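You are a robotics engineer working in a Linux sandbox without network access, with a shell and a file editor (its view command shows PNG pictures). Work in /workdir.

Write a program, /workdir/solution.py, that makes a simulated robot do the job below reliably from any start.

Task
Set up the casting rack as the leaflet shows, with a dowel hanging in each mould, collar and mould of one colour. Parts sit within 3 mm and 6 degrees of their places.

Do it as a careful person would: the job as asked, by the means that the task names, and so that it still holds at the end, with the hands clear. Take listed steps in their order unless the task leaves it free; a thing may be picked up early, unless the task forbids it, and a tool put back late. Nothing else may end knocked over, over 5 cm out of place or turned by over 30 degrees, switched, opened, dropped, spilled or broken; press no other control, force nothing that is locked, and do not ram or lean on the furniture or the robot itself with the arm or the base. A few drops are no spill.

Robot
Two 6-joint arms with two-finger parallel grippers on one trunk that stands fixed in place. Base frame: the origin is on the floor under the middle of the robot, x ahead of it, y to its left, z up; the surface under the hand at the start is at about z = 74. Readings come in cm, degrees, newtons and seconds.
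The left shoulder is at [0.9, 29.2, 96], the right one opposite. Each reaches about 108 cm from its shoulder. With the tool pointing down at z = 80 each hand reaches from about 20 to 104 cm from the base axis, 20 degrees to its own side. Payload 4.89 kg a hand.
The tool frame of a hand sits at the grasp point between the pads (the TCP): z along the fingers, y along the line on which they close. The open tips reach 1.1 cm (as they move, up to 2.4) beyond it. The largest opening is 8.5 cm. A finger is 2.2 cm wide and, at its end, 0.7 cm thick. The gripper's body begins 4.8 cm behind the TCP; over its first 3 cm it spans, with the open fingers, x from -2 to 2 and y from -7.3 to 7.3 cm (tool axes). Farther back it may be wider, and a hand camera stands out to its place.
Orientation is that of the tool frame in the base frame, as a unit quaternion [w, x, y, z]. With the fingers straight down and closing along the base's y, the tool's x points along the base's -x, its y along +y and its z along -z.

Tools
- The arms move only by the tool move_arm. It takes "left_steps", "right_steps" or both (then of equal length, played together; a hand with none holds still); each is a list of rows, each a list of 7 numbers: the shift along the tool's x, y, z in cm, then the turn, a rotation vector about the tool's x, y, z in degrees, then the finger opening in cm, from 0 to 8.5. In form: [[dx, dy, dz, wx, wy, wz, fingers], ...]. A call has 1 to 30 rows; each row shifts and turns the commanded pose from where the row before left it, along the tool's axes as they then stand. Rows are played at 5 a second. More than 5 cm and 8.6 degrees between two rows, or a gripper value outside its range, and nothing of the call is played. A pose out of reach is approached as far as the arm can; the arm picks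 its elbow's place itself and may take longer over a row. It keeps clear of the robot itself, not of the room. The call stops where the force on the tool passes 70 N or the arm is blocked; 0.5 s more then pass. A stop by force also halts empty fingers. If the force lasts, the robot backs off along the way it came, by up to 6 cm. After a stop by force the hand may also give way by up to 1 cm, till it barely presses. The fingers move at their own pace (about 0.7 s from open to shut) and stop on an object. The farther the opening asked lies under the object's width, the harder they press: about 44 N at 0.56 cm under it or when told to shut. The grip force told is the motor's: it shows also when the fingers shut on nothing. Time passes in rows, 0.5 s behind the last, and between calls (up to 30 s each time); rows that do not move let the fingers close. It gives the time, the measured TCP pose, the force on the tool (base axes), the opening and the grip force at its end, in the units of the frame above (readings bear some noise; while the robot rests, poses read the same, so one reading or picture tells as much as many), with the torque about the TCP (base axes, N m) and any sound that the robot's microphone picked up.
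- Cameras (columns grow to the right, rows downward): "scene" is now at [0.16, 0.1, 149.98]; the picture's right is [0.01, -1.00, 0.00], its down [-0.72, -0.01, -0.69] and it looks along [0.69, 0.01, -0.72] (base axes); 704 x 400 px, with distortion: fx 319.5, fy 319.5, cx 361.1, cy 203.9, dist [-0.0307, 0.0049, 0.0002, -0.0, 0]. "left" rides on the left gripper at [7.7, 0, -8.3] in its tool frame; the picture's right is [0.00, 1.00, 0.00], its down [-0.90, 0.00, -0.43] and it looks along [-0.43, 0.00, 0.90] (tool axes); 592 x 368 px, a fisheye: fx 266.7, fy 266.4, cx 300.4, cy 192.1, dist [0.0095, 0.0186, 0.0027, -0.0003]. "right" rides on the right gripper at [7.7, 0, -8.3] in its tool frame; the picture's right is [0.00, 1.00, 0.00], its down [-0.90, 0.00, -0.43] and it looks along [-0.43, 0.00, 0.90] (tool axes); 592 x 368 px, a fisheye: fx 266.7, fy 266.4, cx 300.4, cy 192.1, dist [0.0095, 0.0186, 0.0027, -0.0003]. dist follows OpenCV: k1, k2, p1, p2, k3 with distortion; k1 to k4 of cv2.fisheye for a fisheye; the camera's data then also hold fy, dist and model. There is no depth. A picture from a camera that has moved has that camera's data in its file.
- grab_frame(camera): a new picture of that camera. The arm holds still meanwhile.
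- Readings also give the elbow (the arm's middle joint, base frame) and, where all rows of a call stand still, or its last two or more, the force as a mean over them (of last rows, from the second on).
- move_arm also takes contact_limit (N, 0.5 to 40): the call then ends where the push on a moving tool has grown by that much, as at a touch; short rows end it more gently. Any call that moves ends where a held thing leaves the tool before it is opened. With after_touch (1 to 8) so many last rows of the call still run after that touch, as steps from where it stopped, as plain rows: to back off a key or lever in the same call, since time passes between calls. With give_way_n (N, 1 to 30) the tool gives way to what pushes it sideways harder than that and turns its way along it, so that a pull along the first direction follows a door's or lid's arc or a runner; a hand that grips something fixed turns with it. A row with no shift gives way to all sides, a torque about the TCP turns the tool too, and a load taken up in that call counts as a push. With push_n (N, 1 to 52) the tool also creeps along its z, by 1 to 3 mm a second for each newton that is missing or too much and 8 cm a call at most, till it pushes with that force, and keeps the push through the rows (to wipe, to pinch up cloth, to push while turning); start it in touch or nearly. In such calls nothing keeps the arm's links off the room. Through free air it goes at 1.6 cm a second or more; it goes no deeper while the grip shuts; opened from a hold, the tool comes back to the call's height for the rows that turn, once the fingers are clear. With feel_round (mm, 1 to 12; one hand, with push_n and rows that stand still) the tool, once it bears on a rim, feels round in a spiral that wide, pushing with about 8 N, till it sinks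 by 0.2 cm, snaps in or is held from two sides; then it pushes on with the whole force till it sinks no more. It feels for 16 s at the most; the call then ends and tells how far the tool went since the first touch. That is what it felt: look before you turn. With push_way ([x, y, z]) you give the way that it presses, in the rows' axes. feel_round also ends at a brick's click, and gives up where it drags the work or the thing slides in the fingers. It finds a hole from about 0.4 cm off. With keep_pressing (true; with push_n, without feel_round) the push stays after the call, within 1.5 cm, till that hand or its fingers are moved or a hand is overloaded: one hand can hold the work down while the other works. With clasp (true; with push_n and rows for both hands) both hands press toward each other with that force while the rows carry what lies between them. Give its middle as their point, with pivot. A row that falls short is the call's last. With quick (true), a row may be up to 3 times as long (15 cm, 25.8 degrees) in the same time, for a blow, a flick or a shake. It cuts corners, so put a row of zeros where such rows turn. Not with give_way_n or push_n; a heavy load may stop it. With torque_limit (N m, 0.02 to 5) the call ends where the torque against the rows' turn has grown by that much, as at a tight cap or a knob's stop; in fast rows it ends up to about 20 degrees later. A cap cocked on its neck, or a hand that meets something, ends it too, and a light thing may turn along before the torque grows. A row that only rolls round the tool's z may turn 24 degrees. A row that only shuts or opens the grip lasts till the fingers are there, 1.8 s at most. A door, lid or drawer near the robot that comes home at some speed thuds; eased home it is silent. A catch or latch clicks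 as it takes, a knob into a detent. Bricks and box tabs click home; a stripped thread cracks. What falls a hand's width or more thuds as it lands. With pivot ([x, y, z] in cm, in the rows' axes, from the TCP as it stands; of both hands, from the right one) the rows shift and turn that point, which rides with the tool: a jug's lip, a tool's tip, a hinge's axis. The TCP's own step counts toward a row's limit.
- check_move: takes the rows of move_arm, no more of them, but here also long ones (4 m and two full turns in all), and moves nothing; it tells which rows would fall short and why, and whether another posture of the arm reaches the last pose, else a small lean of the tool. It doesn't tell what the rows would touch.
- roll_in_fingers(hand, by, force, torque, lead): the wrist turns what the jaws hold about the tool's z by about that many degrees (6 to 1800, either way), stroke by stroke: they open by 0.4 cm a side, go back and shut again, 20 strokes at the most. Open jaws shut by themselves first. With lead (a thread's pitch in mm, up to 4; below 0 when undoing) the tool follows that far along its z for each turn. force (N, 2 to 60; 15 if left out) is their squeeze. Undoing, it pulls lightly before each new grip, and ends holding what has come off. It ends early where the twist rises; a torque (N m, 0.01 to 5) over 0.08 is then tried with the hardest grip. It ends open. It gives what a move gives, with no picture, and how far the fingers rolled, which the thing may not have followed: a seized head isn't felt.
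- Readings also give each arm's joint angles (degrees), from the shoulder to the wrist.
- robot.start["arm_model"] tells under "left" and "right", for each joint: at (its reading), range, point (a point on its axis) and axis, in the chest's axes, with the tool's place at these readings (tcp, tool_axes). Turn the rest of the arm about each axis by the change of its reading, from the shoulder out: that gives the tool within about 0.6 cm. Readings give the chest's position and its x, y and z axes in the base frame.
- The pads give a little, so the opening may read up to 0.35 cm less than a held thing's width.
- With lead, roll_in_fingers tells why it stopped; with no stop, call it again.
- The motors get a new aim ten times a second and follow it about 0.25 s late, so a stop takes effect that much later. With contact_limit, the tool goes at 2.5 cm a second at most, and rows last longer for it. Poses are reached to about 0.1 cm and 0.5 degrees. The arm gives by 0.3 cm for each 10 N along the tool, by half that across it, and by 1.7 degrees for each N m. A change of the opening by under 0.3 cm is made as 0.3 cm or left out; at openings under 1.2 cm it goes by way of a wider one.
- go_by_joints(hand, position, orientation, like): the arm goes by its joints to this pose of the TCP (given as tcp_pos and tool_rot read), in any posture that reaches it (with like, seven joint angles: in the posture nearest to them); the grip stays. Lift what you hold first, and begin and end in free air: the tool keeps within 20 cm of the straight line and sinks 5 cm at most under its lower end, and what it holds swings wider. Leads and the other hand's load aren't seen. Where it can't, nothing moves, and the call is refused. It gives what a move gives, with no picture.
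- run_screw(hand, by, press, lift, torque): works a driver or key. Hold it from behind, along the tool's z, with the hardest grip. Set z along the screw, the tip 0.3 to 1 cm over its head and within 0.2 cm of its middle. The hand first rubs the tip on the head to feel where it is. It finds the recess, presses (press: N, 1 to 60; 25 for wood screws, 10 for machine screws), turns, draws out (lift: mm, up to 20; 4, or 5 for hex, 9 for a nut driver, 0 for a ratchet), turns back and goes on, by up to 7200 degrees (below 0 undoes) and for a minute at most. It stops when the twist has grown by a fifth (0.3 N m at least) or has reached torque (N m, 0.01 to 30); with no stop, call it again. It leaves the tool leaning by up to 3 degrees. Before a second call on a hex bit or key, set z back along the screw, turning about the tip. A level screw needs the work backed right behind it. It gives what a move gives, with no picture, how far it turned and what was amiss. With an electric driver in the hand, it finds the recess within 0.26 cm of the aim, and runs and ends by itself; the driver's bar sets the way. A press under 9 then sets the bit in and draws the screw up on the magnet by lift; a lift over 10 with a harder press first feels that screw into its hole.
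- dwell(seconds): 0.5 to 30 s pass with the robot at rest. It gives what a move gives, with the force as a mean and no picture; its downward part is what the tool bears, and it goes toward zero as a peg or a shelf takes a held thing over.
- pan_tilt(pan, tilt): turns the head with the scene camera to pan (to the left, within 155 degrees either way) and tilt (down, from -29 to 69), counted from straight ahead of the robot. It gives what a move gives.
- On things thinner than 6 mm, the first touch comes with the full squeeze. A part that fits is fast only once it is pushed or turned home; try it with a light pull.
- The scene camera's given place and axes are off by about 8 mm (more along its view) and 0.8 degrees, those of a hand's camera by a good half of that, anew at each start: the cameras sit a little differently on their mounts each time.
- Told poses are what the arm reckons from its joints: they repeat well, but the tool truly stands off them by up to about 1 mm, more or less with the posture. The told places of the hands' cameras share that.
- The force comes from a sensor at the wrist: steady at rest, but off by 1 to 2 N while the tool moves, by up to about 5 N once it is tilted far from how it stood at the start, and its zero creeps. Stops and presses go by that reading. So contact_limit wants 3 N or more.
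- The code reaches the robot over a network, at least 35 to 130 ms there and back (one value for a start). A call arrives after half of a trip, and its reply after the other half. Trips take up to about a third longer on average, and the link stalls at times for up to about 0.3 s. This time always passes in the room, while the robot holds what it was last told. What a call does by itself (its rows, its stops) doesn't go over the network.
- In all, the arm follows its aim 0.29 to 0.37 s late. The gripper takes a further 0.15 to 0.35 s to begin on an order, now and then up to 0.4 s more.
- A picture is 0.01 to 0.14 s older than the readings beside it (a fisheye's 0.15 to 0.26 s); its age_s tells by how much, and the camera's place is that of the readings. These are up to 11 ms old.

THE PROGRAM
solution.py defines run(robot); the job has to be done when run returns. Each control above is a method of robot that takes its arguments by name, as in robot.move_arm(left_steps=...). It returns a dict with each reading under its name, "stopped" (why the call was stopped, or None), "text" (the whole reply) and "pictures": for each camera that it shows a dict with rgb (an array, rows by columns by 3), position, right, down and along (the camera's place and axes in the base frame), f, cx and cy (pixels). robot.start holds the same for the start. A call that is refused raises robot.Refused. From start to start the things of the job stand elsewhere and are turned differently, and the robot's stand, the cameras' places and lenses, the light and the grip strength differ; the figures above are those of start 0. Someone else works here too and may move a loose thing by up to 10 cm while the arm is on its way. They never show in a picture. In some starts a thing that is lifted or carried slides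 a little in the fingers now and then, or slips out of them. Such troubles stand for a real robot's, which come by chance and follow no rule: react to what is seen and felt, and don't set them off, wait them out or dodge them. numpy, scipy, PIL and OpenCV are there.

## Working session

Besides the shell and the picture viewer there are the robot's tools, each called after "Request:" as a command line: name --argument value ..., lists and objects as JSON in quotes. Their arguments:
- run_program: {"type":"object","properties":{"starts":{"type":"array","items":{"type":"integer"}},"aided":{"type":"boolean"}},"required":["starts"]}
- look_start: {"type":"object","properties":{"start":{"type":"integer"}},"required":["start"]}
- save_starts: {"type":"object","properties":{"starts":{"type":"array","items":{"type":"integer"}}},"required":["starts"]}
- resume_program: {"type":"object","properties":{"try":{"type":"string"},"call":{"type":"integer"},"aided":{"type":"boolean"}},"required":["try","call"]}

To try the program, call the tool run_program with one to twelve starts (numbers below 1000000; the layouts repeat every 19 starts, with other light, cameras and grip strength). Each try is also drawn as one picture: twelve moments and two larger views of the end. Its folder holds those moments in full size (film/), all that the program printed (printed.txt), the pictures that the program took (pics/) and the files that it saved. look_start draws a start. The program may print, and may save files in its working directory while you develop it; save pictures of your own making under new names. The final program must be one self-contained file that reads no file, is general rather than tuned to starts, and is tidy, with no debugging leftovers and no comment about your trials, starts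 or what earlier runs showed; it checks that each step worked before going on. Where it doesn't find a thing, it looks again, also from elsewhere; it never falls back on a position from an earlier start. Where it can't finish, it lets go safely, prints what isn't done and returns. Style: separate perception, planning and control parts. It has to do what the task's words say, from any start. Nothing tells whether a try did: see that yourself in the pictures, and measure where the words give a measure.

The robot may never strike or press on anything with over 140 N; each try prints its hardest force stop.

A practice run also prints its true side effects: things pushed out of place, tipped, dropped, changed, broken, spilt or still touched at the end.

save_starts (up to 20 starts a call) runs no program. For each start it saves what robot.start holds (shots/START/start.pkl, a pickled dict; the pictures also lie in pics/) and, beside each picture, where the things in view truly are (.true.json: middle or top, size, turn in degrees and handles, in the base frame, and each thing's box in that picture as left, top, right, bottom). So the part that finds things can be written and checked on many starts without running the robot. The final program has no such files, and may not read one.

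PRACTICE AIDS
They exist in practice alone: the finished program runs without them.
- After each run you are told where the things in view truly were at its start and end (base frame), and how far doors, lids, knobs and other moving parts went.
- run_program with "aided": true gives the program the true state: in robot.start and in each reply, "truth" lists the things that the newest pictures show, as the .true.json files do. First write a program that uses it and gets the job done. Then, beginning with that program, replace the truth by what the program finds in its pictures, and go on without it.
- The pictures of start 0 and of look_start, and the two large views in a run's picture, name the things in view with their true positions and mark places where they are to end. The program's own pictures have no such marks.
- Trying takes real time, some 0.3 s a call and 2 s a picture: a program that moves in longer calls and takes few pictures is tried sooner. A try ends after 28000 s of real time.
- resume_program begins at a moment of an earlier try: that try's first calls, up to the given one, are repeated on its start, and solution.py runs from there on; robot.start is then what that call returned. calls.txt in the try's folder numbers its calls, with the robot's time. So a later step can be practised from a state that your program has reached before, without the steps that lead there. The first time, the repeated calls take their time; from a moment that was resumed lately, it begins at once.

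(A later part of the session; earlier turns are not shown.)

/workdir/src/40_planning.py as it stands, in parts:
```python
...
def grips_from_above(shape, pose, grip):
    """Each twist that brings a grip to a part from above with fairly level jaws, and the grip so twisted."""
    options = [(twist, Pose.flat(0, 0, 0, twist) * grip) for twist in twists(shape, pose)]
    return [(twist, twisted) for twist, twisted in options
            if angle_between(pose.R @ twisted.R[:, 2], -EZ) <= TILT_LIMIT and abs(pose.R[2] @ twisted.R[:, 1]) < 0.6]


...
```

```bash
cd /workdir; cat src/60_job.py; cat dev/hook.py
```

```text
# ---------------------------------------------------------------------------
# Control: the job
# ---------------------------------------------------------------------------

MOST_SETBACKS = 24
LOOK_HEIGHT = 2.0
ENTERED = {LEVEL: 0.14, JACKET: 0.14, MOULD: 0.14, UPRIGHT: 0.14, DOWEL: 0.5, BAR: np.inf}
TAP_ROUNDS = [[(0, 0), (-0.15, 0), (0.15, 0), (0, 0.15), (0, -0.15)],
              [(0, 0), (-0.14, 0.14), (-0.14, -0.14), (0.14, 0.14), (0.14, -0.14), (-0.3, 0), (0.3, 0)],
              [(0, 0), (0, 0.3), (0, -0.3), (-0.45, 0), (0.45, 0)]]
SINGLE_TAPS = [[tap] for tap in TAP_ROUNDS[0] + TAP_ROUNDS[1]]


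class GiveUp(Exception):
    """The job can't be finished."""


class Job:
    """Works through the leaflet; after any setback it frees the hands, looks again and goes on."""

    def __init__(self, robot):
        self.arms = {hand: Arm(robot, hand) for hand in HANDS}
        self.scene = self.planner = self.impasse = None
        self.inspected = False

    def do(self):
        for _ in range(MOST_SETBACKS):
            try:
                if not self.scene:
                    self.survey()
                self.free_hands()
                self.find_missing()
                while self.scene.due_seats():
                    checkpoint(self)  # dev
                    self.advance()
                if not self.inspected:
                    self.inspect()
                return
            except Setback as setback:
                print(f"Looking again: {setback}.")
        raise GiveUp("too many attempts failed")

    def finish(self):
        """Leaves the hands empty and clear, whatever came before."""
        for _ in range(4):
            try:
                if self.scene:
                    self.free_hands()
                for arm in self.arms.values():
                    self.park(arm)
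                return
            except Setback as setback:
                print(f"While withdrawing: {setback}.")

    def undone(self):
        if not self.scene:
            return ["every step"]
        return [str(seat) for seat in itertools.chain(*self.scene.steps) if not seat.part]

    # -- Getting about -------------------------------------------------------

    def fly(self, arm, goal):
        """Moves an empty hand directly between poses high over the table."""
        while not Postures(arm.hand, [goal]).slack[0] > 2:
            goal = goal.shifted(-EX)
        arm.move(sweep([waypoint(arm.hand, arm.aim), waypoint(arm.hand, goal)]))

    def way(self, arm, goal, opening, start=None):
        """The rows to a goal, with a pause at each corner."""
        errand = arm.hand, start or arm.aim, goal, opening, arm.load
        legs = arm.load and self.planner.low_route(*errand) or self.planner.route(*errand)
        if not legs:
            if not arm.load:
                self.park(arm)
            raise Setback("there is no clear way")
        return [pose for leg in legs if leg for pose in leg + [leg[-1]] * (1 + (len(leg) > 1))]

    def park(self, arm):
        """Takes a hand aside; where no clear way is known, it first rises over everything."""
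        goal = tool_pose(52, 48 * SIDES[arm.hand], 30)
        if np.linalg.norm(arm.aim.p - goal.p) < 3:
            return
        if self.planner and self.planner.route(arm.hand, arm.aim, goal, arm.opening, arm.load):
            return arm.move(self.way(arm, goal, arm.opening))
        if self.planner:
            arm.follow(straight(arm.aim, arm.aim.shifted(max(0.0, goal.p[2] - arm.aim.p[2]) * EZ)))
        self.fly(arm, goal)

    def call(self, hand):
        """The arm of this hand, with the other one out of its way."""
        self.park(self.arms[HANDS[hand == HANDS[0]]])
        return self.arms[hand]

    # -- Looking -------------------------------------------------------------

    def survey(self):
        """Finds the base, calibrates the cameras on it, and finds everything else."""
        views, base = [], None
        for x, y, height in ((58, 32, 34), (52, 18, 38), (62, 42, 38)):
            for hand, arm in self.arms.items():
                self.fly(arm, tool_pose(x, y * SIDES[hand], height))
                views.append(arm.look())
            base = find_base(Chart(views, *AREA))
            if base:
                break
        else:
            raise GiveUp("the base wasn't found")
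        x, y, _ = base.pose.p
        for hand, side in SIDES.items():
            arm = self.call(hand)
            for dx, dy, height, yaw in ((-8, 33 * side, 22, 0), (12, 33 * side, 24, 0), (-2, 8 * side + 5, 18, 80),
                                        (-3, 8 * side, 23, 0), (-2, 8 * side - 5, 18, -80)):
                self.fly(arm, tool_pose(x + dx, y + dy, height, yaw))
                views.append(arm.look())
        base = calibrate(base, [arm.camera for arm in self.arms.values()], views)
        labels, clarity = read_labels(base, views)
        chart = Chart(views, *AREA)
        scene = Scene(base, rack_seats(labels))
        if not convincing(evidence(base, views, ())) or clarity < 0.4 or not scene.chart_room(chart):
            raise Setback("the base and its surroundings weren't made out")
        scene.search(chart, 1.05)
        scene.chart_clutter(chart)
        self.scene, self.planner = scene, Planner(scene)
        log("survey", base.pose.p.round(2), round(base.pose.yaw, 2), labels, [str(Body(a, None, c)) for a, c, _ in scene.missing()])  # dev

    def look_from(self, hand, pose):
        """A picture from this pose, with the fingers wide open."""
        arm = self.call(hand)
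        arm.open(WIDEST, self.way(arm, pose, WIDEST))
        return arm.look()

    def find_missing(self):
        """Looks for the parts that aren't accounted for, first where one was lost and then over the whole table."""
        outlooks, chart = self.planner.outlooks(self.scene.last_loss), Chart([], *AREA)
        for least in np.linspace(1.15, 0.95, MOST_OUTLOOKS // 3):
            if not self.scene.missing():
                break
            views = [self.look_from(*outlook) for outlook in itertools.islice(outlooks, 3)]
            for part in self.scene.gone(views):
                self.scene.forget(part)
            chart.views += views
            self.scene.search(chart, least)
            log("  find", [(str(p), p.middle.round(1), round(p.pose.tilt)) for p in self.scene.parts[-1:]], [str(Body(a, None, c)) for a, c, _ in self.scene.missing()])  # dev

    def confirm(self, arm, part, reach):
        """Looks at a part that is to be picked up, and at its neighbours."""
        view = arm.look()
        seen = self.scene.sighting(part, view, reach)
        absent = [other for other in self.scene.gone([view]) if other is not part] + [part] * (not seen)
        for other in absent:
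            self.scene.forget(other)
        if absent:
            raise Setback(f"the {absent[-1]} isn't where it was")
        shift = np.linalg.norm(seen.middle - part.middle)
        log("   seen", (seen.middle - part.middle).round(2), ev(seen, view, self.scene.bodies(part)))  # dev
        part.pose = seen.pose
        if shift > 0.7:
            raise Setback(f"the {part} has shifted")
        return view

    def sight_rack(self, view, seat):
        """Notes where this view shows the base and what is to carry a seat's part."""
        base = self.scene.sighting(self.scene.base, view, 0.5) or self.scene.base_anew([view])
        log("   rack", base and (base.pose.p - self.scene.base.pose.p).round(2), base and round(base.pose.yaw - self.scene.base.pose.yaw, 2), ev(base, view, self.scene.bodies(self.scene.base)))  # dev
        if base:
            self.scene.move_rack(base.pose)
        for support in seat.supports:
            seen = self.scene.sighting(support.part, view, 0)
            log("   support", seen and (seen.pose.p - support.part.pose.p).round(2), ev(seen, view, self.scene.bodies(support.part)))  # dev
            if seen:
                support.part.pose = seen.pose

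    def inspect(self):
        """Looks the finished rack over."""
        x, y, _ = self.scene.base.middle
        hand = HANDS[int(y < 0)]
        poses = [self.planner.viewpoint(hand, tool_pose(x - 12, y + aside, 24, pitch=25)) for aside in (9, -9)]
        views = [self.look_from(hand, pose) for pose in poses if pose]
        base = self.scene.sighting(self.scene.base, views[-1], 0.5) or self.scene.base_anew(views) if views else None
        if not base:
            raise Setback("the base doesn't show")
        self.scene.move_rack(base.pose)
        amiss, self.inspected = self.scene.unseated(views), True
        for part in amiss:
            self.scene.forget(part)
        if amiss:
            raise Setback(f"the {amiss[0]} no longer shows in its place")

    # -- Handling ------------------------------------------------------------

    def advance(self):
        """Brings one part to its seat, or a step nearer to it."""
        seats = self.scene.due_seats()
        move = self.planner.next_move(seats)
        if not move:
            trouble = f"no way was found to bring the {seats[0]} to its place"
            if seats == self.impasse:
                raise GiveUp(trouble)
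            self.impasse = seats
            for part in [part for part in self.scene.parts if part.shape is seats[0].shape and not part.seat]:
                self.scene.forget(part)
            raise Setback(trouble)
        place, transfer = move
        self.inspected = False
        arm = self.call(transfer.hand)
        log(transfer.part, isinstance(place, Spot) and place.pose.p.round(0), arm.hand, round(transfer.cost, 1), transfer.width, waypoint(arm.hand, transfer.part.pose * transfer.grip).round(0), round(transfer.shortfall, 2))  # dev
        target = place.target(self.scene.base) * Pose.flat(0, 0, 0, transfer.twist)
        self.planner.tried += [(arm.hand, pose * transfer.grip) for pose in (transfer.part.pose, target)]
        self.take(arm, transfer)
        self.put(arm, place, transfer.twist, transfer.shortfall)
        self.planner.tried.clear()
        if isinstance(place, Spot):
            raise Setback(f"the {transfer.part} had to be set down on the way")

    def take(self, arm, transfer):
        """Closes the fingers on a part."""
        part = transfer.part
        tool = part.pose * transfer.grip
        tips = tool.to_world(pad_corners(transfer.width))[:, 2].min()
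        over = part.skin[:, 2].max() + 1.5 - tips
        hover = risen(tool, max(TABLE_Z + TRAVEL_HEIGHT - tips, over))
        arm.open(transfer.opening, self.way(arm, hover, transfer.opening))
        self.confirm(arm, part, 1.2)
        tool = part.pose * transfer.grip
        above, near = risen(tool, over), risen(tool, 0.4)
        arm.move(straight(arm.aim, above, 1.0) + straight(above, near, GUARDED_ROW) + straight(near, tool, GENTLE_ROW),
                 TOUCH)
        self.confirm(arm, part, 0.6)
        tool = Pose((part.pose * transfer.grip).p, arm.aim.R)
        if np.linalg.norm(tool.p - arm.aim.p) > 0.1:
            arm.follow(straight(arm.aim, tool, GENTLE_ROW), TOUCH)
        if not arm.close_on(transfer.width, soft=part.shape is MOULD):
            self.scene.forget(part)
            raise Setback(f"the {part} wasn't gripped")
        arm.load = Load(part, transfer.width, closed_grip(transfer, arm.aim))

    def put(self, arm, place, twist, shortfall=0.0):
        """Carries the held part to a seat or a spot, lowers it in by sight and touch, and lets go of it."""
        part = arm.load.part
        target = place.target(self.scene.base) * Pose.flat(0, 0, 0, twist)
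        drawn = risen(arm.aim, 3.6 if part.shape is DOWEL and part.standing else PARTING)
        hover = (target * arm.load.grip).shifted((place.depth + LOOK_HEIGHT + 1.0) * EZ)
        rows = straight(arm.aim, drawn, 0.6) + self.way(arm, hover, arm.opening, drawn)
        for taps in SINGLE_TAPS if part.shape in (BAR, DOWEL) else TAP_ROUNDS:
            arm.move(rows + straight(rows[-1], rows[-1].shifted(-EZ), GUARDED_ROW))
            goal = self.line_up(arm, place)
            if self.insert(arm, goal, place, shortfall, taps):
                return self.leave(arm, place, shortfall)
            rise = max(1.5, goal.p[2] + place.depth + LOOK_HEIGHT + 1.0 - arm.aim.p[2])
            rows = straight(arm.aim, arm.aim.shifted(rise * EZ), 1.0)
        arm.move(rows)
        raise Setback(f"the {part} didn't go in")

    def line_up(self, arm, place):
        """Brings the held part over its place, as the camera shows both. Returns the tool's pose at that place."""
        load, part = arm.load, arm.load.part
        for _ in range(4):
            view = arm.look()
            seen = self.scene.held(part, view, load.grip)
            if not seen:
                raise Setback(f"the {part} doesn't show between the fingers")
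            log("   held", load.grip.inverse().step_to(view.tool.inverse() * seen.pose).round(2), ev(seen, view, self.scene.bodies(part)))  # dev
            part.pose, load.grip = seen.pose, seen.pose.inverse() * view.tool
            if isinstance(place, Seat):
                self.sight_rack(view, place)
            target = aligned(part.shape, place.target(self.scene.base), part.pose)
            over = target.shifted((place.depth + LOOK_HEIGHT) * EZ)
            errors = np.abs(over.to_world(part.shape.skin) - part.skin).max(0)
            log("   error", errors.round(2))  # dev
            if errors[:2].max() < 0.8 and errors[2] < 4.0:
                break
            arm.move(self.way(arm, over * load.grip, arm.opening) if errors[:2].max() > 3.0
                     else straight(arm.aim, over * load.grip, 1.0), TOUCH)
        return target * load.grip

    def insert(self, arm, goal, place, shortfall, taps):
        """Lowers the held part until it bears; while that is on a rim, tries again at the next of these offsets.

        A part that has entered but binds is pressed on. Returns whether it went all the way.
        """
        sideways = unit(goal.R[:, 1] * (1, 1, 0))
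        mouth, home = max(place.depth, shortfall), shortfall + place.slack
        for along, across in taps:
            aimed = goal.shifted(along * np.cross(EZ, sideways) + across * sideways)
            over, bottom = aimed.shifted((mouth + 0.4) * EZ), aimed.shifted((shortfall - 0.4) * EZ)
            poses = [arm.aim]
            if arm.aim.p[2] < over.p[2]:
                poses += straight(arm.aim, arm.aim.shifted((over.p[2] - arm.aim.p[2] + 0.3) * EZ), GUARDED_ROW)
            poses += straight(poses[-1], over, GUARDED_ROW) + [over]
            arm.lower(poses[1:] + descent(over, bottom), TOUCH)
            gap = arm.pose.p[2] - goal.p[2]
            log("   lowered", along, across, round(gap, 2), arm.force)  # dev
            if home <= gap < place.depth - ENTERED[arm.load.part.shape]:
                arm.lower(straight(arm.aim, bottom, GENTLE_ROW if gap < 2 else GUARDED_ROW / 2), PRESS)
                gap = arm.pose.p[2] - goal.p[2]
                log("   lowered", 9, 9, round(gap, 2), arm.force)  # dev
            if gap < home:
                return True
            if gap > mouth + 0.8:
                break
        return False

    def leave(self, arm, place, shortfall):
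        """Lets go of the held part, and checks that it sits in its place."""
        part, scene = arm.load.part, self.scene
        part.pose = aligned(part.shape, place.target(scene.base), part.pose)
        tips = arm.aim.to_world(pad_corners(arm.opening))[:, 2].min()
        clear = risen(arm.aim, part.skin[:, 2].max() + shortfall + 2.5 - tips)
        arm.open(arm.load.width + RELEASE_MARGIN, straight(arm.aim, clear, 1.0))
        view = arm.look()
        if isinstance(place, Seat):
            self.sight_rack(view, place)
        seen = scene.sighting(part, view, 0.5)
        log("   verify", seen and (seen.pose.p - place.target(scene.base).p).round(2), ev(seen, view, scene.bodies(part)))  # dev
        if not seen or isinstance(place, Seat) and not place.holds(seen, scene.base):
            scene.forget(part)
            raise Setback(f"the {part} doesn't sit in its place")
        part.pose = seen.pose
        scene.settle()

    def free_hands(self):
        """Sets down what a hand still holds, and raises the hands over the parts."""
        for arm in self.arms.values():
            if arm.load:
                self.unload(arm)
            if arm.dropped:
                self.scene.forget(arm.dropped)
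                arm.dropped = None
            lack = TABLE_Z + TRAVEL_HEIGHT + 2.5 - arm.aim.p[2]
            if lack > 0:
                arm.open(max(arm.opening + 1.0, arm.asked), straight(arm.aim, risen(arm.aim, lack), 1.0))

    def unload(self, arm):
        """Puts the held part back or on a free spot; failing that, lowers it where it is until it bears."""
        load = arm.load
        way_out = load.tries < 3 and self.planner.unloading(arm.hand, load)
        load.origin, load.tries = None, load.tries + 1
        if way_out:
            return self.put(arm, *way_out)
        drop = load.part.skin[:, 2].min() - TABLE_Z + 0.5
        arm.follow(straight(arm.aim, arm.aim.shifted(-drop * EZ), GUARDED_ROW / 2), TOUCH)
        arm.dropped = load.part
        arm.open(load.width + RELEASE_MARGIN)


def run(robot):
    job = Job(robot)
    try:
        job.do()
    except GiveUp as reason:
        print(f"Stopped: {reason}.")
    job.finish()
    undone = job.undone()
    print("Not done: " + ", ".join(undone) + "." if undone else "The rack is set up.")


# ---- development hook ----
import pickle as _pickle, time as _time, traceback as _traceback, io as _io, os as _os, json as _json
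_CALLS = []
_OPT = _json.loads('''@OPT@''')
_SHAPES = {s.name: s for s in (BASE, LEVEL, JACKET, MOULD, UPRIGHT, BAR, DOWEL, LEAFLET)}
_BASE = [0]


def log(*a):
    print(f"[{len(_CALLS)}]", *a)


def ev(body, view, others):
    if not body:
        return None
    e = evidence(body, [view], others)
    return f"e{e.edges:.2f} p{e.paint:.2f} n{e.count}"


def _freeze(x, memo):
    if isinstance(x, Shape) and x.name in _SHAPES:
        return ("shape", x.name)
    if isinstance(x, (list, tuple)):
        return (type(x).__name__, [_freeze(y, memo) for y in x])
    if type(x).__name__ in ("Scene", "Body", "Pose", "Seat", "Shape", "Box", "Rod", "Clutter", "Camera"):
        if id(x) in memo:
            return ("ref", id(x))
        memo[id(x)] = 1
        return ("obj", (id(x), type(x).__name__, {k: _freeze(v, memo) for k, v in x.__dict__.items()}))
    return ("raw", x)


def _thaw(t, memo):
    k, v = t
    if k == "shape":
        return _SHAPES[v]
    if k in ("list", "tuple"):
        return (list if k == "list" else tuple)(_thaw(y, memo) for y in v)
    if k == "ref":
        return memo[v]
    if k == "obj":
        x = memo[v[0]] = object.__new__(globals()[v[1]])
        x.__dict__.update({a: _thaw(b, memo) for a, b in v[2].items()})
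        return x
    return v


def checkpoint(job):
    import gzip
    state = [job.scene] + [[a.camera, a.aim, a.asked] for a in job.arms.values()]
    _pickle.dump(_freeze(state, {}), gzip.open(f"state{len(_CALLS)}.gz", "wb", 1))


def _restore(job, path):
    import gzip
    state = _thaw(_pickle.load(gzip.open(path)), {})
    job.scene, job.planner = state[0], Planner(state[0])
    for a, (a.camera, a.aim, a.asked) in zip(job.arms.values(), state[1:]):
        pass
    for seat in itertools.chain(*job.scene.steps):
        seat.slack = np.clip(0.4 * seat.depth, 0.3, 0.6)


class _Recorder:
    def __init__(self, robot):
        self._robot, self.start, self.Refused = robot, robot.start, robot.Refused

    def __getattr__(self, name):
        def call(**kw):
            t = _time.time()
            reply = getattr(self._robot, name)(**kw)
            kept = dict(reply, real=_time.time() - t)
            kept["pictures"] = {c: {k: v for k, v in p.items() if k != "rgb"} for c, p in reply.get("pictures", {}).items()}
            _CALLS.append((name, kw, kept))
            if name == "grab_frame":
                cv2.imwrite(f"c{len(_CALLS)}.png", np.asarray(reply["pictures"][kw["camera"]]["rgb"])[..., ::-1])
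            return reply
        return call


_init, _due = Job.__init__, Scene.due_seats


def _new_init(self, robot):
    _init(self, robot)
    if _OPT.get("state"):
        _restore(self, _OPT["state"])


def _new_due(self):
    empty = [[s for s in seats if not s.part] for k, seats in enumerate(self.steps) if k not in _OPT.get("skip", [])]
    return next(filter(None, empty), [])


Job.__init__, Scene.due_seats = _new_init, _new_due
if _OPT.get("skip"):
    Job.inspect = lambda self: None
_move, _leave, _DROPS, _SEATED = Arm.move, Job.leave, list(_OPT.get("drop", [])), [0]


class _Enough(BaseException):
    pass


_RNG, _ONCE, _JOB, _put = np.random.default_rng(_OPT.get("seed", 0)), set(), [], Job.put


def _new_put(self, arm, place, twist, shortfall=0.0):
    _JOB[:] = [self]
    part = arm.load.part
    if _OPT.get("odds") and isinstance(place, Seat) and not _DROPS:
        key = (part.shape.name, part.colour, id(place))
        if key not in _ONCE and _RNG.random() < _OPT["odds"].get(part.shape.name, 0):
            _DROPS.append((part.shape.name, _RNG.uniform(0.2, 1.0)))
        _ONCE.add(key)
    return _put(self, arm, place, twist, shortfall)


def _new_move(self, poses, touch=None):
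    if self.load and _DROPS and _DROPS[0][0] in self.load.part.shape.name and len(poses) > 8 and not touch:
        _, share, lift, pitch = (_DROPS.pop(0) + (0, 0))[:4]
        if share is not None:
            after = [self.aim] * 2
            if isinstance(share, tuple):
                job = _JOB[0]
                _move(self, poses[:7])
                goal = Pose(job.scene.base.pose.p + share[:3], self.aim.R if len(share) < 4 else about(EZ, share[3]) @ self.aim.R)
                goal = goal.shifted(self.aim.p - self.load.part.pose.p if len(share) < 4 else about(EZ, share[3]) @ (self.aim.p - self.load.part.pose.p))
                _move(self, job.way(self, goal, self.opening))
                self.follow(straight(self.aim, goal, 1.0))
                after = [self.aim] * 2
            else:
                k = max(2, int(share * len(poses)))
                self.follow(poses[:k - 2])
                after = poses[k - 2:k + 2]
            if lift:
                up = self.aim.shifted(lift * EZ)
                self.follow(straight(self.aim, up) + straight(up, Pose(up.p, about(EY, -pitch) @ up.R)))
                after = [self.aim] * 2
            part, asked, grip, self.load = self.load.part, self.asked, self.load.grip, None
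            log("DROP", part, share if isinstance(share, tuple) else round(share, 2), part.middle.round(1))
            self.asked = asked + SQUEEZE + 0.5
            self.follow(after)
            part.pose = self.aim * grip.inverse()
            self.asked, self.dropped = asked, part
            self.follow([self.aim] * 2)
            if lift:
                self.follow(straight(self.aim, up.shifted(6 * EZ)))
            raise Setback(f"the {part} slipped out of the fingers")
    return _move(self, poses, touch)


Job.put = _new_put
_advance, _LAY = Job.advance, list(_OPT.get("lay", []))


def _new_advance(self):
    """lay=[(name, [(along, across, yaw, attitude)...])]: lays a part down, in the base's frame (across + = behind), and forgets it"""
    seat = self.scene.due_seats()[0]
    if _LAY and _LAY[0][0] in str(seat):
        part = self.scene.loose(seat.shape, seat.colour)[0]
        for along, across, yaw, k in _LAY.pop(0)[1]:
            attitude = (lying_attitudes(part.shape) + [ON_HEAD])[k]
            spot = Spot(self.scene.base.pose * Pose.flat(along, across, 0, yaw) * resting(part.shape, attitude))
            transfer = self.planner.transfer(part, part.pose, spot.pose)
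            log("LAY", part, spot.pose.p.round(1), transfer and (transfer.hand, round(transfer.cost, 1), transfer.width))
            if not transfer:
                break
            arm = self.call(transfer.hand)
            self.take(arm, transfer)
            self.put(arm, spot, transfer.twist, transfer.shortfall)
            self.free_hands()
        self.scene.forget(part)
        raise Setback("laid")
    _advance(self)


Job.advance = _new_advance
if _OPT.get("odds"):
    MOST_SETBACKS = 45


def _new_leave(self, arm, place, shortfall):
    _leave(self, arm, place, shortfall)
    _SEATED[0] += isinstance(place, Seat)
    if _SEATED[0] >= _OPT.get("seats", 999):
        raise _Enough()


Arm.move, Job.leave = _new_move, _new_leave
exec(_OPT.get("exec", ""))
_run = run


def run(robot):
    global _RNG
    _RNG = np.random.default_rng(int(abs(sum(robot.start["left_tcp_pos"])) * 100) + _OPT.get("seed", 0))
    t = _time.time()
    try:
        _run(_Recorder(robot))
    except _Enough:
        print("Stopped: enough")
    except Exception:
        print(_traceback.format_exc())
    finally:
        _pickle.dump((dict({k: v for k, v in robot.start.items() if k != "pictures"}, opt=_OPT), _CALLS), open("calls.pkl", "wb"))
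        print("real time", round(_time.time() - t), "cpu", round(_time.process_time()), "calls", len(_CALLS))
```

```bash
cd /workdir; cat dev/t30.py; cat dev/t7.py | head -80
```

```text
# why grips fail: RUN n
from t11 import *
def why(sc,p):
    pl=Planner(sc); others=sc.bodies(p); under=[b for b in others if b.distance(p.skin).min()<.3]; around=sc.bodies(p,*under)
    print(p,p.middle.round(1),p.pose.R.round(2).tolist(),'under',[str(u) for u in under])
    for hold,pitch,grip,h in basic_grips(p.shape):
        for tw,g in grips_from_above(p.shape,p.pose,grip):
            op=hold.width+.6; g=off_the_table(p.pose,g,hold.width,op); tool=p.pose*g; f,r=[tool.to_world(x) for x in hand_points(op)]
            if angle_between(tool.R[:,2],-EZ)>25: continue
            near=lambda pts:min((round(float(b.distance(pts).min()),2),str(b)) for b in others)
            print(tuple(hold),pitch,tw,'tips',near(f),'palm',near(r),'arm',[float(pl.arm_costs(hd,[tool],13)[0][0].round(1)) for hd in HANDS],pl.hand_costs(p,[tool],op,around,under).round(1))
if __name__=='__main__':
    sc=load(sys.argv[1],int(sys.argv[2])); s=sc.due_seats()[0]; why(sc,sc.loose(s.shape,s.colour)[0])
# planner on fallen parts: usage RUN seed
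from lib import *
import lib,gzip,re
def states(d): return sorted(int(re.findall(r'state(\d+)',f)[0]) for f in glob.glob(d+'/state*.gz'))
def load(d,n): return lib._thaw(pickle.load(gzip.open(f'{d}/state{n}.gz')),{})[0]
def simulate(sc,part):
    pl=Planner(sc); out=[]
    for step in range(4):
        seats=[s for s in sc.due_seats() if (s.shape,s.colour)==(part.shape,part.colour)][:1]
        m=pl.next_move(seats)
        if not m: return out+['NONE']
        place,t=m; p=t.part
        tool=p.pose*t.grip
        tips = tool.to_world(pad_corners(t.width))[:, 2].min(); over = p.skin[:, 2].max() + 1.5 - tips
        hover = risen(tool,max(TABLE_Z + TRAVEL_HEIGHT - tips, over))
        tag=f"{'' if p is part else '('+str(p)+')'}{t.hand[0]}{t.cost:.0f}w{t.width}/{angle_between(tool.R[:,2],-EZ):.0f}"
        if not pl.route(t.hand,tool_pose(52,48*SIDES[t.hand],30),hover,t.opening,None): return out+[tag,'NOROUTE-take']
        ld=Load(p,t.width,t.grip); target=place.target(sc.base)*Pose.flat(0,0,0,t.twist)
        drawn=risen(tool,3.6 if p.shape is DOWEL and p.standing else PARTING)
        h2=(target*t.grip).shifted((place.depth+3)*EZ)
        tag+=f">{angle_between(h2.R[:,2],-EZ):.0f}{'S' if isinstance(place,Seat) else 'tilt%.0f'%target.tilt}"+(f' short{t.shortfall:.1f}' if t.shortfall>.05 else '')
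        if not pl.low_route(t.hand,drawn,h2,t.width,ld):
            tag+=' FLAT'
            if not pl.route(t.hand,drawn,h2,t.width,ld): return out+[tag,'NOROUTE-put']
        out.append(tag); p.pose=target
        if isinstance(place,Seat): return out
    return out+['LOOP']
if __name__=='__main__':
    d=sys.argv[1]; rng=np.random.default_rng(int(sys.argv[2])); only=sys.argv[3:] 
    for n in states(d):
        sc=load(d,n); seat=sc.due_seats()[0]
        if only and not any(o in seat.shape.name for o in only): continue
        parts=sc.loose(seat.shape,seat.colour)
        if not parts: continue
        part=parts[0]
        for other in parts[1:]: other.colour='x'
        rests=[r for r in fallen_rests(part.shape) if r.to_world(part.shape.skin)[:,2].min()<1]+([resting(BAR,STANDING)] if part.shape is BAR else [])
        for _ in range(200):
            rest=rests[rng.integers(len(rests))]
            a=rng.random(); c=a*part.middle+(1-a)*(sc.base.pose*seat.place).p+rng.normal(0,5,3)
            pose=Pose.flat(c[0],c[1],TABLE_Z,rng.random()*360 if part.shape is not BAR else 90+rng.normal(0,20))*rest; b=part.at(pose)
            if gaps(b.skin,sc.bodies(part)).min()>0.1 and sc.on_table(b.skin).all() and sc.clutter.distance(b.skin).min()>0: break
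        part.pose=pose; t=time.time()
        r=simulate(sc,part)
        print(n,part,b.middle[:2].round(),'tilt',round(pose.tilt),'gap %.1f'%gaps(b.skin,[x for x in sc.bodies(part)],9).min(),r,'%.0fs'%(time.time()-t),flush=True)
```

```bash
cd /workdir; cat dev/ed.py; sed -i 's/abs(pose.R\[2\] @ twisted.R\[:, 1\]) < 0.6\]/abs(pose.R[2] @ twisted.R[:, 1]) < 0.72]/' src/40_planning.py; sed -i 's/-EZ)>25/-EZ)>50/' dev/t30.py; python3 dev/t30.py runs/036_start35 245 | grep -v "(0.8\|, 0.8," | head -60
```

```text
def sub(f,*pairs):
    f='/workdir/src/'+f; s=open(f).read()
    for a,b in zip(pairs[::2],pairs[1::2]):
        assert a in s,(f,a)
        s=s.replace(a,b)
    open(f,'w').write(s)
def between(f,a,b,new):
    f='/workdir/src/'+f; s=open(f).read(); i=s.index(a); j=s.index(b,i) if b else len(s)
    open(f,'w').write(s[:i]+new+s[j:])
upright [61.1 -9.  75.8] [[0.64, 0.75, 0.16], [0.1, 0.13, -0.99], [-0.76, 0.65, 0.0]] under ['base']
(0, 3.6, 7.0, 6.0, 0.0, 0, 0.0) -60.0 180 tips (-0.57, 'bar') palm (-0.56, 'bar') arm [0.8, 0.3] [inf]
(0, 3.6, 7.0, 6.0, 0.0, 0, 0.0) 60.0 0 tips (-0.57, 'bar') palm (-0.56, 'bar') arm [0.0, 0.2] [inf]
(0, 3.6, 7.0, 6.0, 0.0, 0, 0.0) -70.0 180 tips (-0.57, 'bar') palm (-0.62, 'bar') arm [0.7, 0.2] [inf]
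(0, 3.6, 7.0, 6.0, 0.0, 0, 0.0) 70.0 0 tips (-0.57, 'bar') palm (-0.62, 'bar') arm [0.0, 0.3] [inf]
(0, 3.6, 7.0, 6.0, 0.0, 0, 0.0) -80.0 180 tips (-0.51, 'bar') palm (-0.55, 'bar') arm [0.6, 0.2] [inf]
(0, 3.6, 7.0, 6.0, 0.0, 0, 0.0) 80.0 0 tips (-0.51, 'bar') palm (-0.55, 'bar') arm [0.0, 0.3] [inf]
(0, 3.6, 7.0, 6.0, 0.0, 0, 0.0) -90.0 180 tips (-0.61, 'bar') palm (-0.57, 'bar') arm [0.6, 0.2] [inf]
(0, 3.6, 7.0, 6.0, 0.0, 0, 0.0) 90.0 0 tips (-0.61, 'bar') palm (-0.57, 'bar') arm [0.1, 0.3] [inf]
(0, 3.6, 7.0, 6.0, 0.0, 0, 0.0) -100.0 180 tips (-0.65, 'bar') palm (-0.55, 'bar') arm [0.5, 0.2] [inf]
(0, 3.6, 7.0, 6.0, 0.0, 0, 0.0) 100.0 0 tips (-0.65, 'bar') palm (-0.55, 'bar') arm [0.1, 0.3] [inf]
(0, 3.6, 7.0, 6.0, 0.0, 0, 0.0) -110.0 180 tips (-0.65, 'bar') palm (-0.62, 'bar') arm [0.5, 0.1] [inf]
(0, 3.6, 7.0, 6.0, 0.0, 0, 0.0) 110.0 0 tips (-0.65, 'bar') palm (-0.62, 'bar') arm [0.1, 0.4] [inf]
(0, 3.6, 7.0, 6.0, 0.0, 0, 0.0) -120.0 180 tips (-0.65, 'bar') palm (-0.66, 'bar') arm [0.5, 0.1] [inf]
(0, 3.6, 7.0, 6.0, 0.0, 0, 0.0) 120.0 0 tips (-0.65, 'bar') palm (-0.66, 'bar') arm [0.1, 0.4] [inf]
```

```bash
cd /workdir; python3 dev/t30.py runs/036_start35 245 | head -70 | cut -c1-170; ls runs/036_start35 | grep -v '^c[0-9]' ; ls runs/036_start35/c*.png | sort -V | tail -30 | tr '\n' ' '; cat dev/pics.py
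```

```text
upright [61.1 -9.  75.8] [[0.64, 0.75, 0.16], [0.1, 0.13, -0.99], [-0.76, 0.65, 0.0]] under ['base']
(120, 0.8, 10.25, 11.35, 4.0, 0, 0.0) -50.0 0 tips (-0.83, 'base') palm (-0.1, 'base') arm [inf, 1.9] [inf]
(135, 0.8, 10.25, 11.35, 4.0, 0, 0.0) -50.0 0 tips (-0.84, 'base') palm (0.76, 'base') arm [inf, 0.3] [inf]
(150, 0.8, 10.25, 11.35, 4.0, 0, 0.0) -50.0 0 tips (-0.58, 'base') palm (1.01, 'base') arm [inf, 0.3] [inf]
(165, 0.8, 10.25, 11.35, 4.0, 0, 0.0) -50.0 0 tips (-0.5, 'base') palm (0.02, 'bar') arm [inf, 0.9] [inf]
(120, 0.8, 10.25, 11.35, 4.0, 0, 0.0) 50.0 180 tips (-0.83, 'base') palm (-0.1, 'base') arm [inf, 1.8] [inf]
(135, 0.8, 10.25, 11.35, 4.0, 0, 0.0) 50.0 180 tips (-0.84, 'base') palm (0.76, 'base') arm [inf, 0.2] [inf]
(150, 0.8, 10.25, 11.35, 4.0, 0, 0.0) 50.0 180 tips (-0.58, 'base') palm (1.01, 'base') arm [inf, 0.2] [inf]
(165, 0.8, 10.25, 11.35, 4.0, 0, 0.0) 50.0 180 tips (-0.5, 'base') palm (0.02, 'bar') arm [inf, 0.7] [inf]
(0, 3.6, 7.0, 6.0, 0.0, 0, 0.0) -60.0 180 tips (-0.57, 'bar') palm (-0.56, 'bar') arm [0.8, 0.3] [inf]
(0, 3.6, 7.0, 6.0, 0.0, 0, 0.0) 60.0 0 tips (-0.57, 'bar') palm (-0.56, 'bar') arm [0.0, 0.2] [inf]
(0, 3.6, 7.0, 6.0, 0.0, 0, 0.0) -70.0 180 tips (-0.57, 'bar') palm (-0.62, 'bar') arm [0.7, 0.2] [inf]
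(0, 0.8, 10.25, 11.35, 4.0, 0, 0.0) -70.0 180 tips (-0.1, 'base') palm (-0.39, 'bar') arm [0.7, 0.3] [inf]
(105, 0.8, 10.25, 11.35, 4.0, 0, 0.0) -70.0 0 tips (-0.86, 'base') palm (-0.47, 'spirit level') arm [inf, 2.1] [inf]
(120, 0.8, 10.25, 11.35, 4.0, 0, 0.0) -70.0 0 tips (-0.69, 'base') palm (0.2, 'spirit level') arm [inf, 0.3] [inf]
(135, 0.8, 10.25, 11.35, 4.0, 0, 0.0) -70.0 0 tips (-0.8, 'base') palm (1.06, 'spirit level') arm [2.1, 0.3] [inf]
(150, 0.8, 10.25, 11.35, 4.0, 0, 0.0) -70.0 0 tips (-0.37, 'base') palm (1.6, 'bar') arm [0.6, 0.3] [inf]
(165, 0.8, 10.25, 11.35, 4.0, 0, 0.0) -70.0 0 tips (-0.53, 'base') palm (0.54, 'bar') arm [0.7, 0.3] [inf]
(0, 3.6, 7.0, 6.0, 0.0, 0, 0.0) 70.0 0 tips (-0.57, 'bar') palm (-0.62, 'bar') arm [0.0, 0.3] [inf]
(0, 0.8, 10.25, 11.35, 4.0, 0, 0.0) 70.0 0 tips (-0.1, 'base') palm (-0.39, 'bar') arm [0.0, 0.2] [inf]
(105, 0.8, 10.25, 11.35, 4.0, 0, 0.0) 70.0 180 tips (-0.86, 'base') palm (-0.47, 'spirit level') arm [inf, 2.1] [inf]
(120, 0.8, 10.25, 11.35, 4.0, 0, 0.0) 70.0 180 tips (-0.69, 'base') palm (0.2, 'spirit level') arm [inf, 0.2] [inf]
(135, 0.8, 10.25, 11.35, 4.0, 0, 0.0) 70.0 180 tips (-0.8, 'base') palm (1.06, 'spirit level') arm [1.6, 0.2] [inf]
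(150, 0.8, 10.25, 11.35, 4.0, 0, 0.0) 70.0 180 tips (-0.37, 'base') palm (1.6, 'bar') arm [0.0, 0.2] [inf]
(165, 0.8, 10.25, 11.35, 4.0, 0, 0.0) 70.0 180 tips (-0.53, 'base') palm (0.54, 'bar') arm [0.0, 0.2] [inf]
(0, 3.6, 7.0, 6.0, 0.0, 0, 0.0) -80.0 180 tips (-0.51, 'bar') palm (-0.55, 'bar') arm [0.6, 0.2] [inf]
(0, 0.8, 10.25, 11.35, 4.0, 0, 0.0) -80.0 180 tips (-0.1, 'base') palm (-0.54, 'bar') arm [0.6, 0.2] [inf]
(105, 0.8, 10.25, 11.35, 4.0, 0, 0.0) -80.0 0 tips (-0.88, 'base') palm (-0.86, 'upright') arm [inf, 2.3] [inf]
(120, 0.8, 10.25, 11.35, 4.0, 0, 0.0) -80.0 0 tips (-0.73, 'base') palm (0.04, 'spirit level') arm [3.6, 1.2] [inf]
(135, 0.8, 10.25, 11.35, 4.0, 0, 0.0) -80.0 0 tips (-0.61, 'base') palm (1.06, 'upright') arm [0.6, 0.2] [inf]
(150, 0.8, 10.25, 11.35, 4.0, 0, 0.0) -80.0 0 tips (-0.37, 'base') palm (1.55, 'upright') arm [0.6, 0.2] [inf]
(165, 0.8, 10.25, 11.35, 4.0, 0, 0.0) -80.0 0 tips (-0.49, 'base') palm (0.58, 'bar') arm [0.6, 0.2] [inf]
(0, 3.6, 7.0, 6.0, 0.0, 0, 0.0) 80.0 0 tips (-0.51, 'bar') palm (-0.55, 'bar') arm [0.0, 0.3] [inf]
(0, 0.8, 10.25, 11.35, 4.0, 0, 0.0) 80.0 0 tips (-0.1, 'base') palm (-0.54, 'bar') arm [0.0, 0.3] [inf]
(105, 0.8, 10.25, 11.35, 4.0, 0, 0.0) 80.0 180 tips (-0.88, 'base') palm (-0.64, 'spirit level') arm [inf, 2.3] [inf]
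(120, 0.8, 10.25, 11.35, 4.0, 0, 0.0) 80.0 180 tips (-0.73, 'base') palm (0.04, 'spirit level') arm [3.2, 1.2] [inf]
(135, 0.8, 10.25, 11.35, 4.0, 0, 0.0) 80.0 180 tips (-0.61, 'base') palm (1.06, 'upright') arm [0.1, 0.3] [inf]
(150, 0.8, 10.25, 11.35, 4.0, 0, 0.0) 80.0 180 tips (-0.37, 'base') palm (1.55, 'upright') arm [0.0, 0.3] [inf]
(165, 0.8, 10.25, 11.35, 4.0, 0, 0.0) 80.0 180 tips (-0.49, 'base') palm (0.58, 'bar') arm [0.0, 0.3] [inf]
(0, 3.6, 7.0, 6.0, 0.0, 0, 0.0) -90.0 180 tips (-0.61, 'bar') palm (-0.57, 'bar') arm [0.6, 0.2] [inf]
(0, 0.8, 10.25, 11.35, 4.0, 0, 0.0) -90.0 180 tips (0.01, 'base') palm (-0.31, 'bar') arm [0.6, 0.2] [inf]
(105, 0.8, 10.25, 11.35, 4.0, 0, 0.0) -90.0 0 tips (-0.89, 'base') palm (-0.53, 'upright') arm [inf, inf] [inf]
(120, 0.8, 10.25, 11.35, 4.0, 0, 0.0) -90.0 0 tips (-0.8, 'base') palm (-0.17, 'upright') arm [inf, inf] [inf]
(135, 0.8, 10.25, 11.35, 4.0, 0, 0.0) -90.0 0 tips (-0.43, 'base') palm (-0.08, 'upright') arm [0.7, 0.4] [inf]
(150, 0.8, 10.25, 11.35, 4.0, 0, 0.0) -90.0 0 tips (-0.36, 'base') palm (0.33, 'upright') arm [0.6, 0.2] [inf]
(165, 0.8, 10.25, 11.35, 4.0, 0, 0.0) -90.0 0 tips (-0.43, 'base') palm (0.56, 'bar') arm [0.6, 0.2] [inf]
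(0, 3.6, 7.0, 6.0, 0.0, 0, 0.0) 90.0 0 tips (-0.61, 'bar') palm (-0.57, 'bar') arm [0.1, 0.3] [inf]
(0, 0.8, 10.25, 11.35, 4.0, 0, 0.0) 90.0 0 tips (0.01, 'base') palm (-0.31, 'bar') arm [0.1, 0.3] [inf]
(105, 0.8, 10.25, 11.35, 4.0, 0, 0.0) 90.0 180 tips (-0.89, 'base') palm (-0.51, 'spirit level') arm [inf, inf] [inf]
(120, 0.8, 10.25, 11.35, 4.0, 0, 0.0) 90.0 180 tips (-0.8, 'base') palm (-0.17, 'upright') arm [inf, inf] [inf]
(135, 0.8, 10.25, 11.35, 4.0, 0, 0.0) 90.0 180 tips (-0.43, 'base') palm (-0.08, 'upright') arm [0.2, 0.4] [inf]
(150, 0.8, 10.25, 11.35, 4.0, 0, 0.0) 90.0 180 tips (-0.36, 'base') palm (0.33, 'upright') arm [0.1, 0.3] [inf]
(165, 0.8, 10.25, 11.35, 4.0, 0, 0.0) 90.0 180 tips (-0.43, 'base') palm (0.56, 'bar') arm [0.1, 0.3] [inf]
(0, 3.6, 7.0, 6.0, 0.0, 0, 0.0) -100.0 180 tips (-0.65, 'bar') palm (-0.55, 'bar') arm [0.5, 0.2] [inf]
(0, 0.8, 10.25, 11.35, 4.0, 0, 0.0) -100.0 180 tips (-0.1, 'base') palm (-0.54, 'bar') arm [0.5, 0.2] [inf]
(165, 0.8, 10.25, 11.35, 4.0, 0, 0.0) -100.0 0 tips (-0.32, 'base') palm (0.23, 'bar') arm [0.6, 0.2] [inf]
(0, 3.6, 7.0, 6.0, 0.0, 0, 0.0) 100.0 0 tips (-0.65, 'bar') palm (-0.55, 'bar') arm [0.1, 0.3] [inf]
(0, 0.8, 10.25, 11.35, 4.0, 0, 0.0) 100.0 0 tips (-0.1, 'base') palm (-0.54, 'bar') arm [0.1, 0.3] [inf]
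(165, 0.8, 10.25, 11.35, 4.0, 0, 0.0) 100.0 180 tips (-0.32, 'base') palm (0.23, 'bar') arm [0.1, 0.3] [inf]
(0, 3.6, 7.0, 6.0, 0.0, 0, 0.0) -110.0 180 tips (-0.65, 'bar') palm (-0.62, 'bar') arm [0.5, 0.1] [inf]
(0, 0.8, 10.25, 11.35, 4.0, 0, 0.0) -110.0 180 tips (-0.1, 'base') palm (-0.58, 'bar') arm [0.5, 0.2] [inf]
(0, 3.6, 7.0, 6.0, 0.0, 0, 0.0) 110.0 0 tips (-0.65, 'bar') palm (-0.62, 'bar') arm [0.1, 0.4] [inf]
(0, 0.8, 10.25, 11.35, 4.0, 0, 0.0) 110.0 0 tips (-0.1, 'base') palm (-0.58, 'bar') arm [0.1, 0.3] [inf]
(0, 3.6, 7.0, 6.0, 0.0, 0, 0.0) -120.0 180 tips (-0.65, 'bar') palm (-0.66, 'bar') arm [0.5, 0.1] [inf]
(0, 3.6, 7.0, 6.0, 0.0, 0, 0.0) 120.0 0 tips (-0.65, 'bar') palm (-0.66, 'bar') arm [0.1, 0.4] [inf]
calls.pkl
calls.txt
film
film.png
pics
printed.txt
solution.py
state100.gz
state113.gz
state128.gz
state140.gz
state152.gz
state164.gz
state175.gz
state186.gz
state198.gz
state224.gz
state237.gz
state245.gz
state26.gz
state37.gz
state87.gz
runs/036_start35/c157.png runs/036_start35/c161.png runs/036_start35/c164.png runs/036_start35/c166.png runs/036_start35/c168.png runs/036_start35/c172.png runs/036_start35/c175.png runs/036_start35/c177.png runs/036_start35/c179.png runs/036_start35/c183.png runs/036_start35/c186.png runs/036_start35/c190.png runs/036_start35/c192.png runs/036_start35/c195.png runs/036_start35/c198.png runs/036_start35/c200.png runs/036_start35/c202.png runs/036_start35/c210.png runs/036_start35/c213.png runs/036_start35/c215.png runs/036_start35/c218.png runs/036_start35/c221.png runs/036_start35/c224.png runs/036_start35/c227.png runs/036_start35/c229.png runs/036_start35/c234.png runs/036_start35/c237.png runs/036_start35/c240.png runs/036_start35/c242.png runs/036_start35/c245.png import cv2,sys,numpy as np
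d=sys.argv[1]; ims=[cv2.imread(f'{d}/c{n}.png')[::-1,::-1] for n in sys.argv[2:]]
c=min(3,len(ims))
while len(ims)%c: ims.append(ims[0]*0)
cv2.imwrite('/workdir/v/a.png',np.vstack([np.hstack(ims[i:i+c]) for i in range(0,len(ims),c)]))
```

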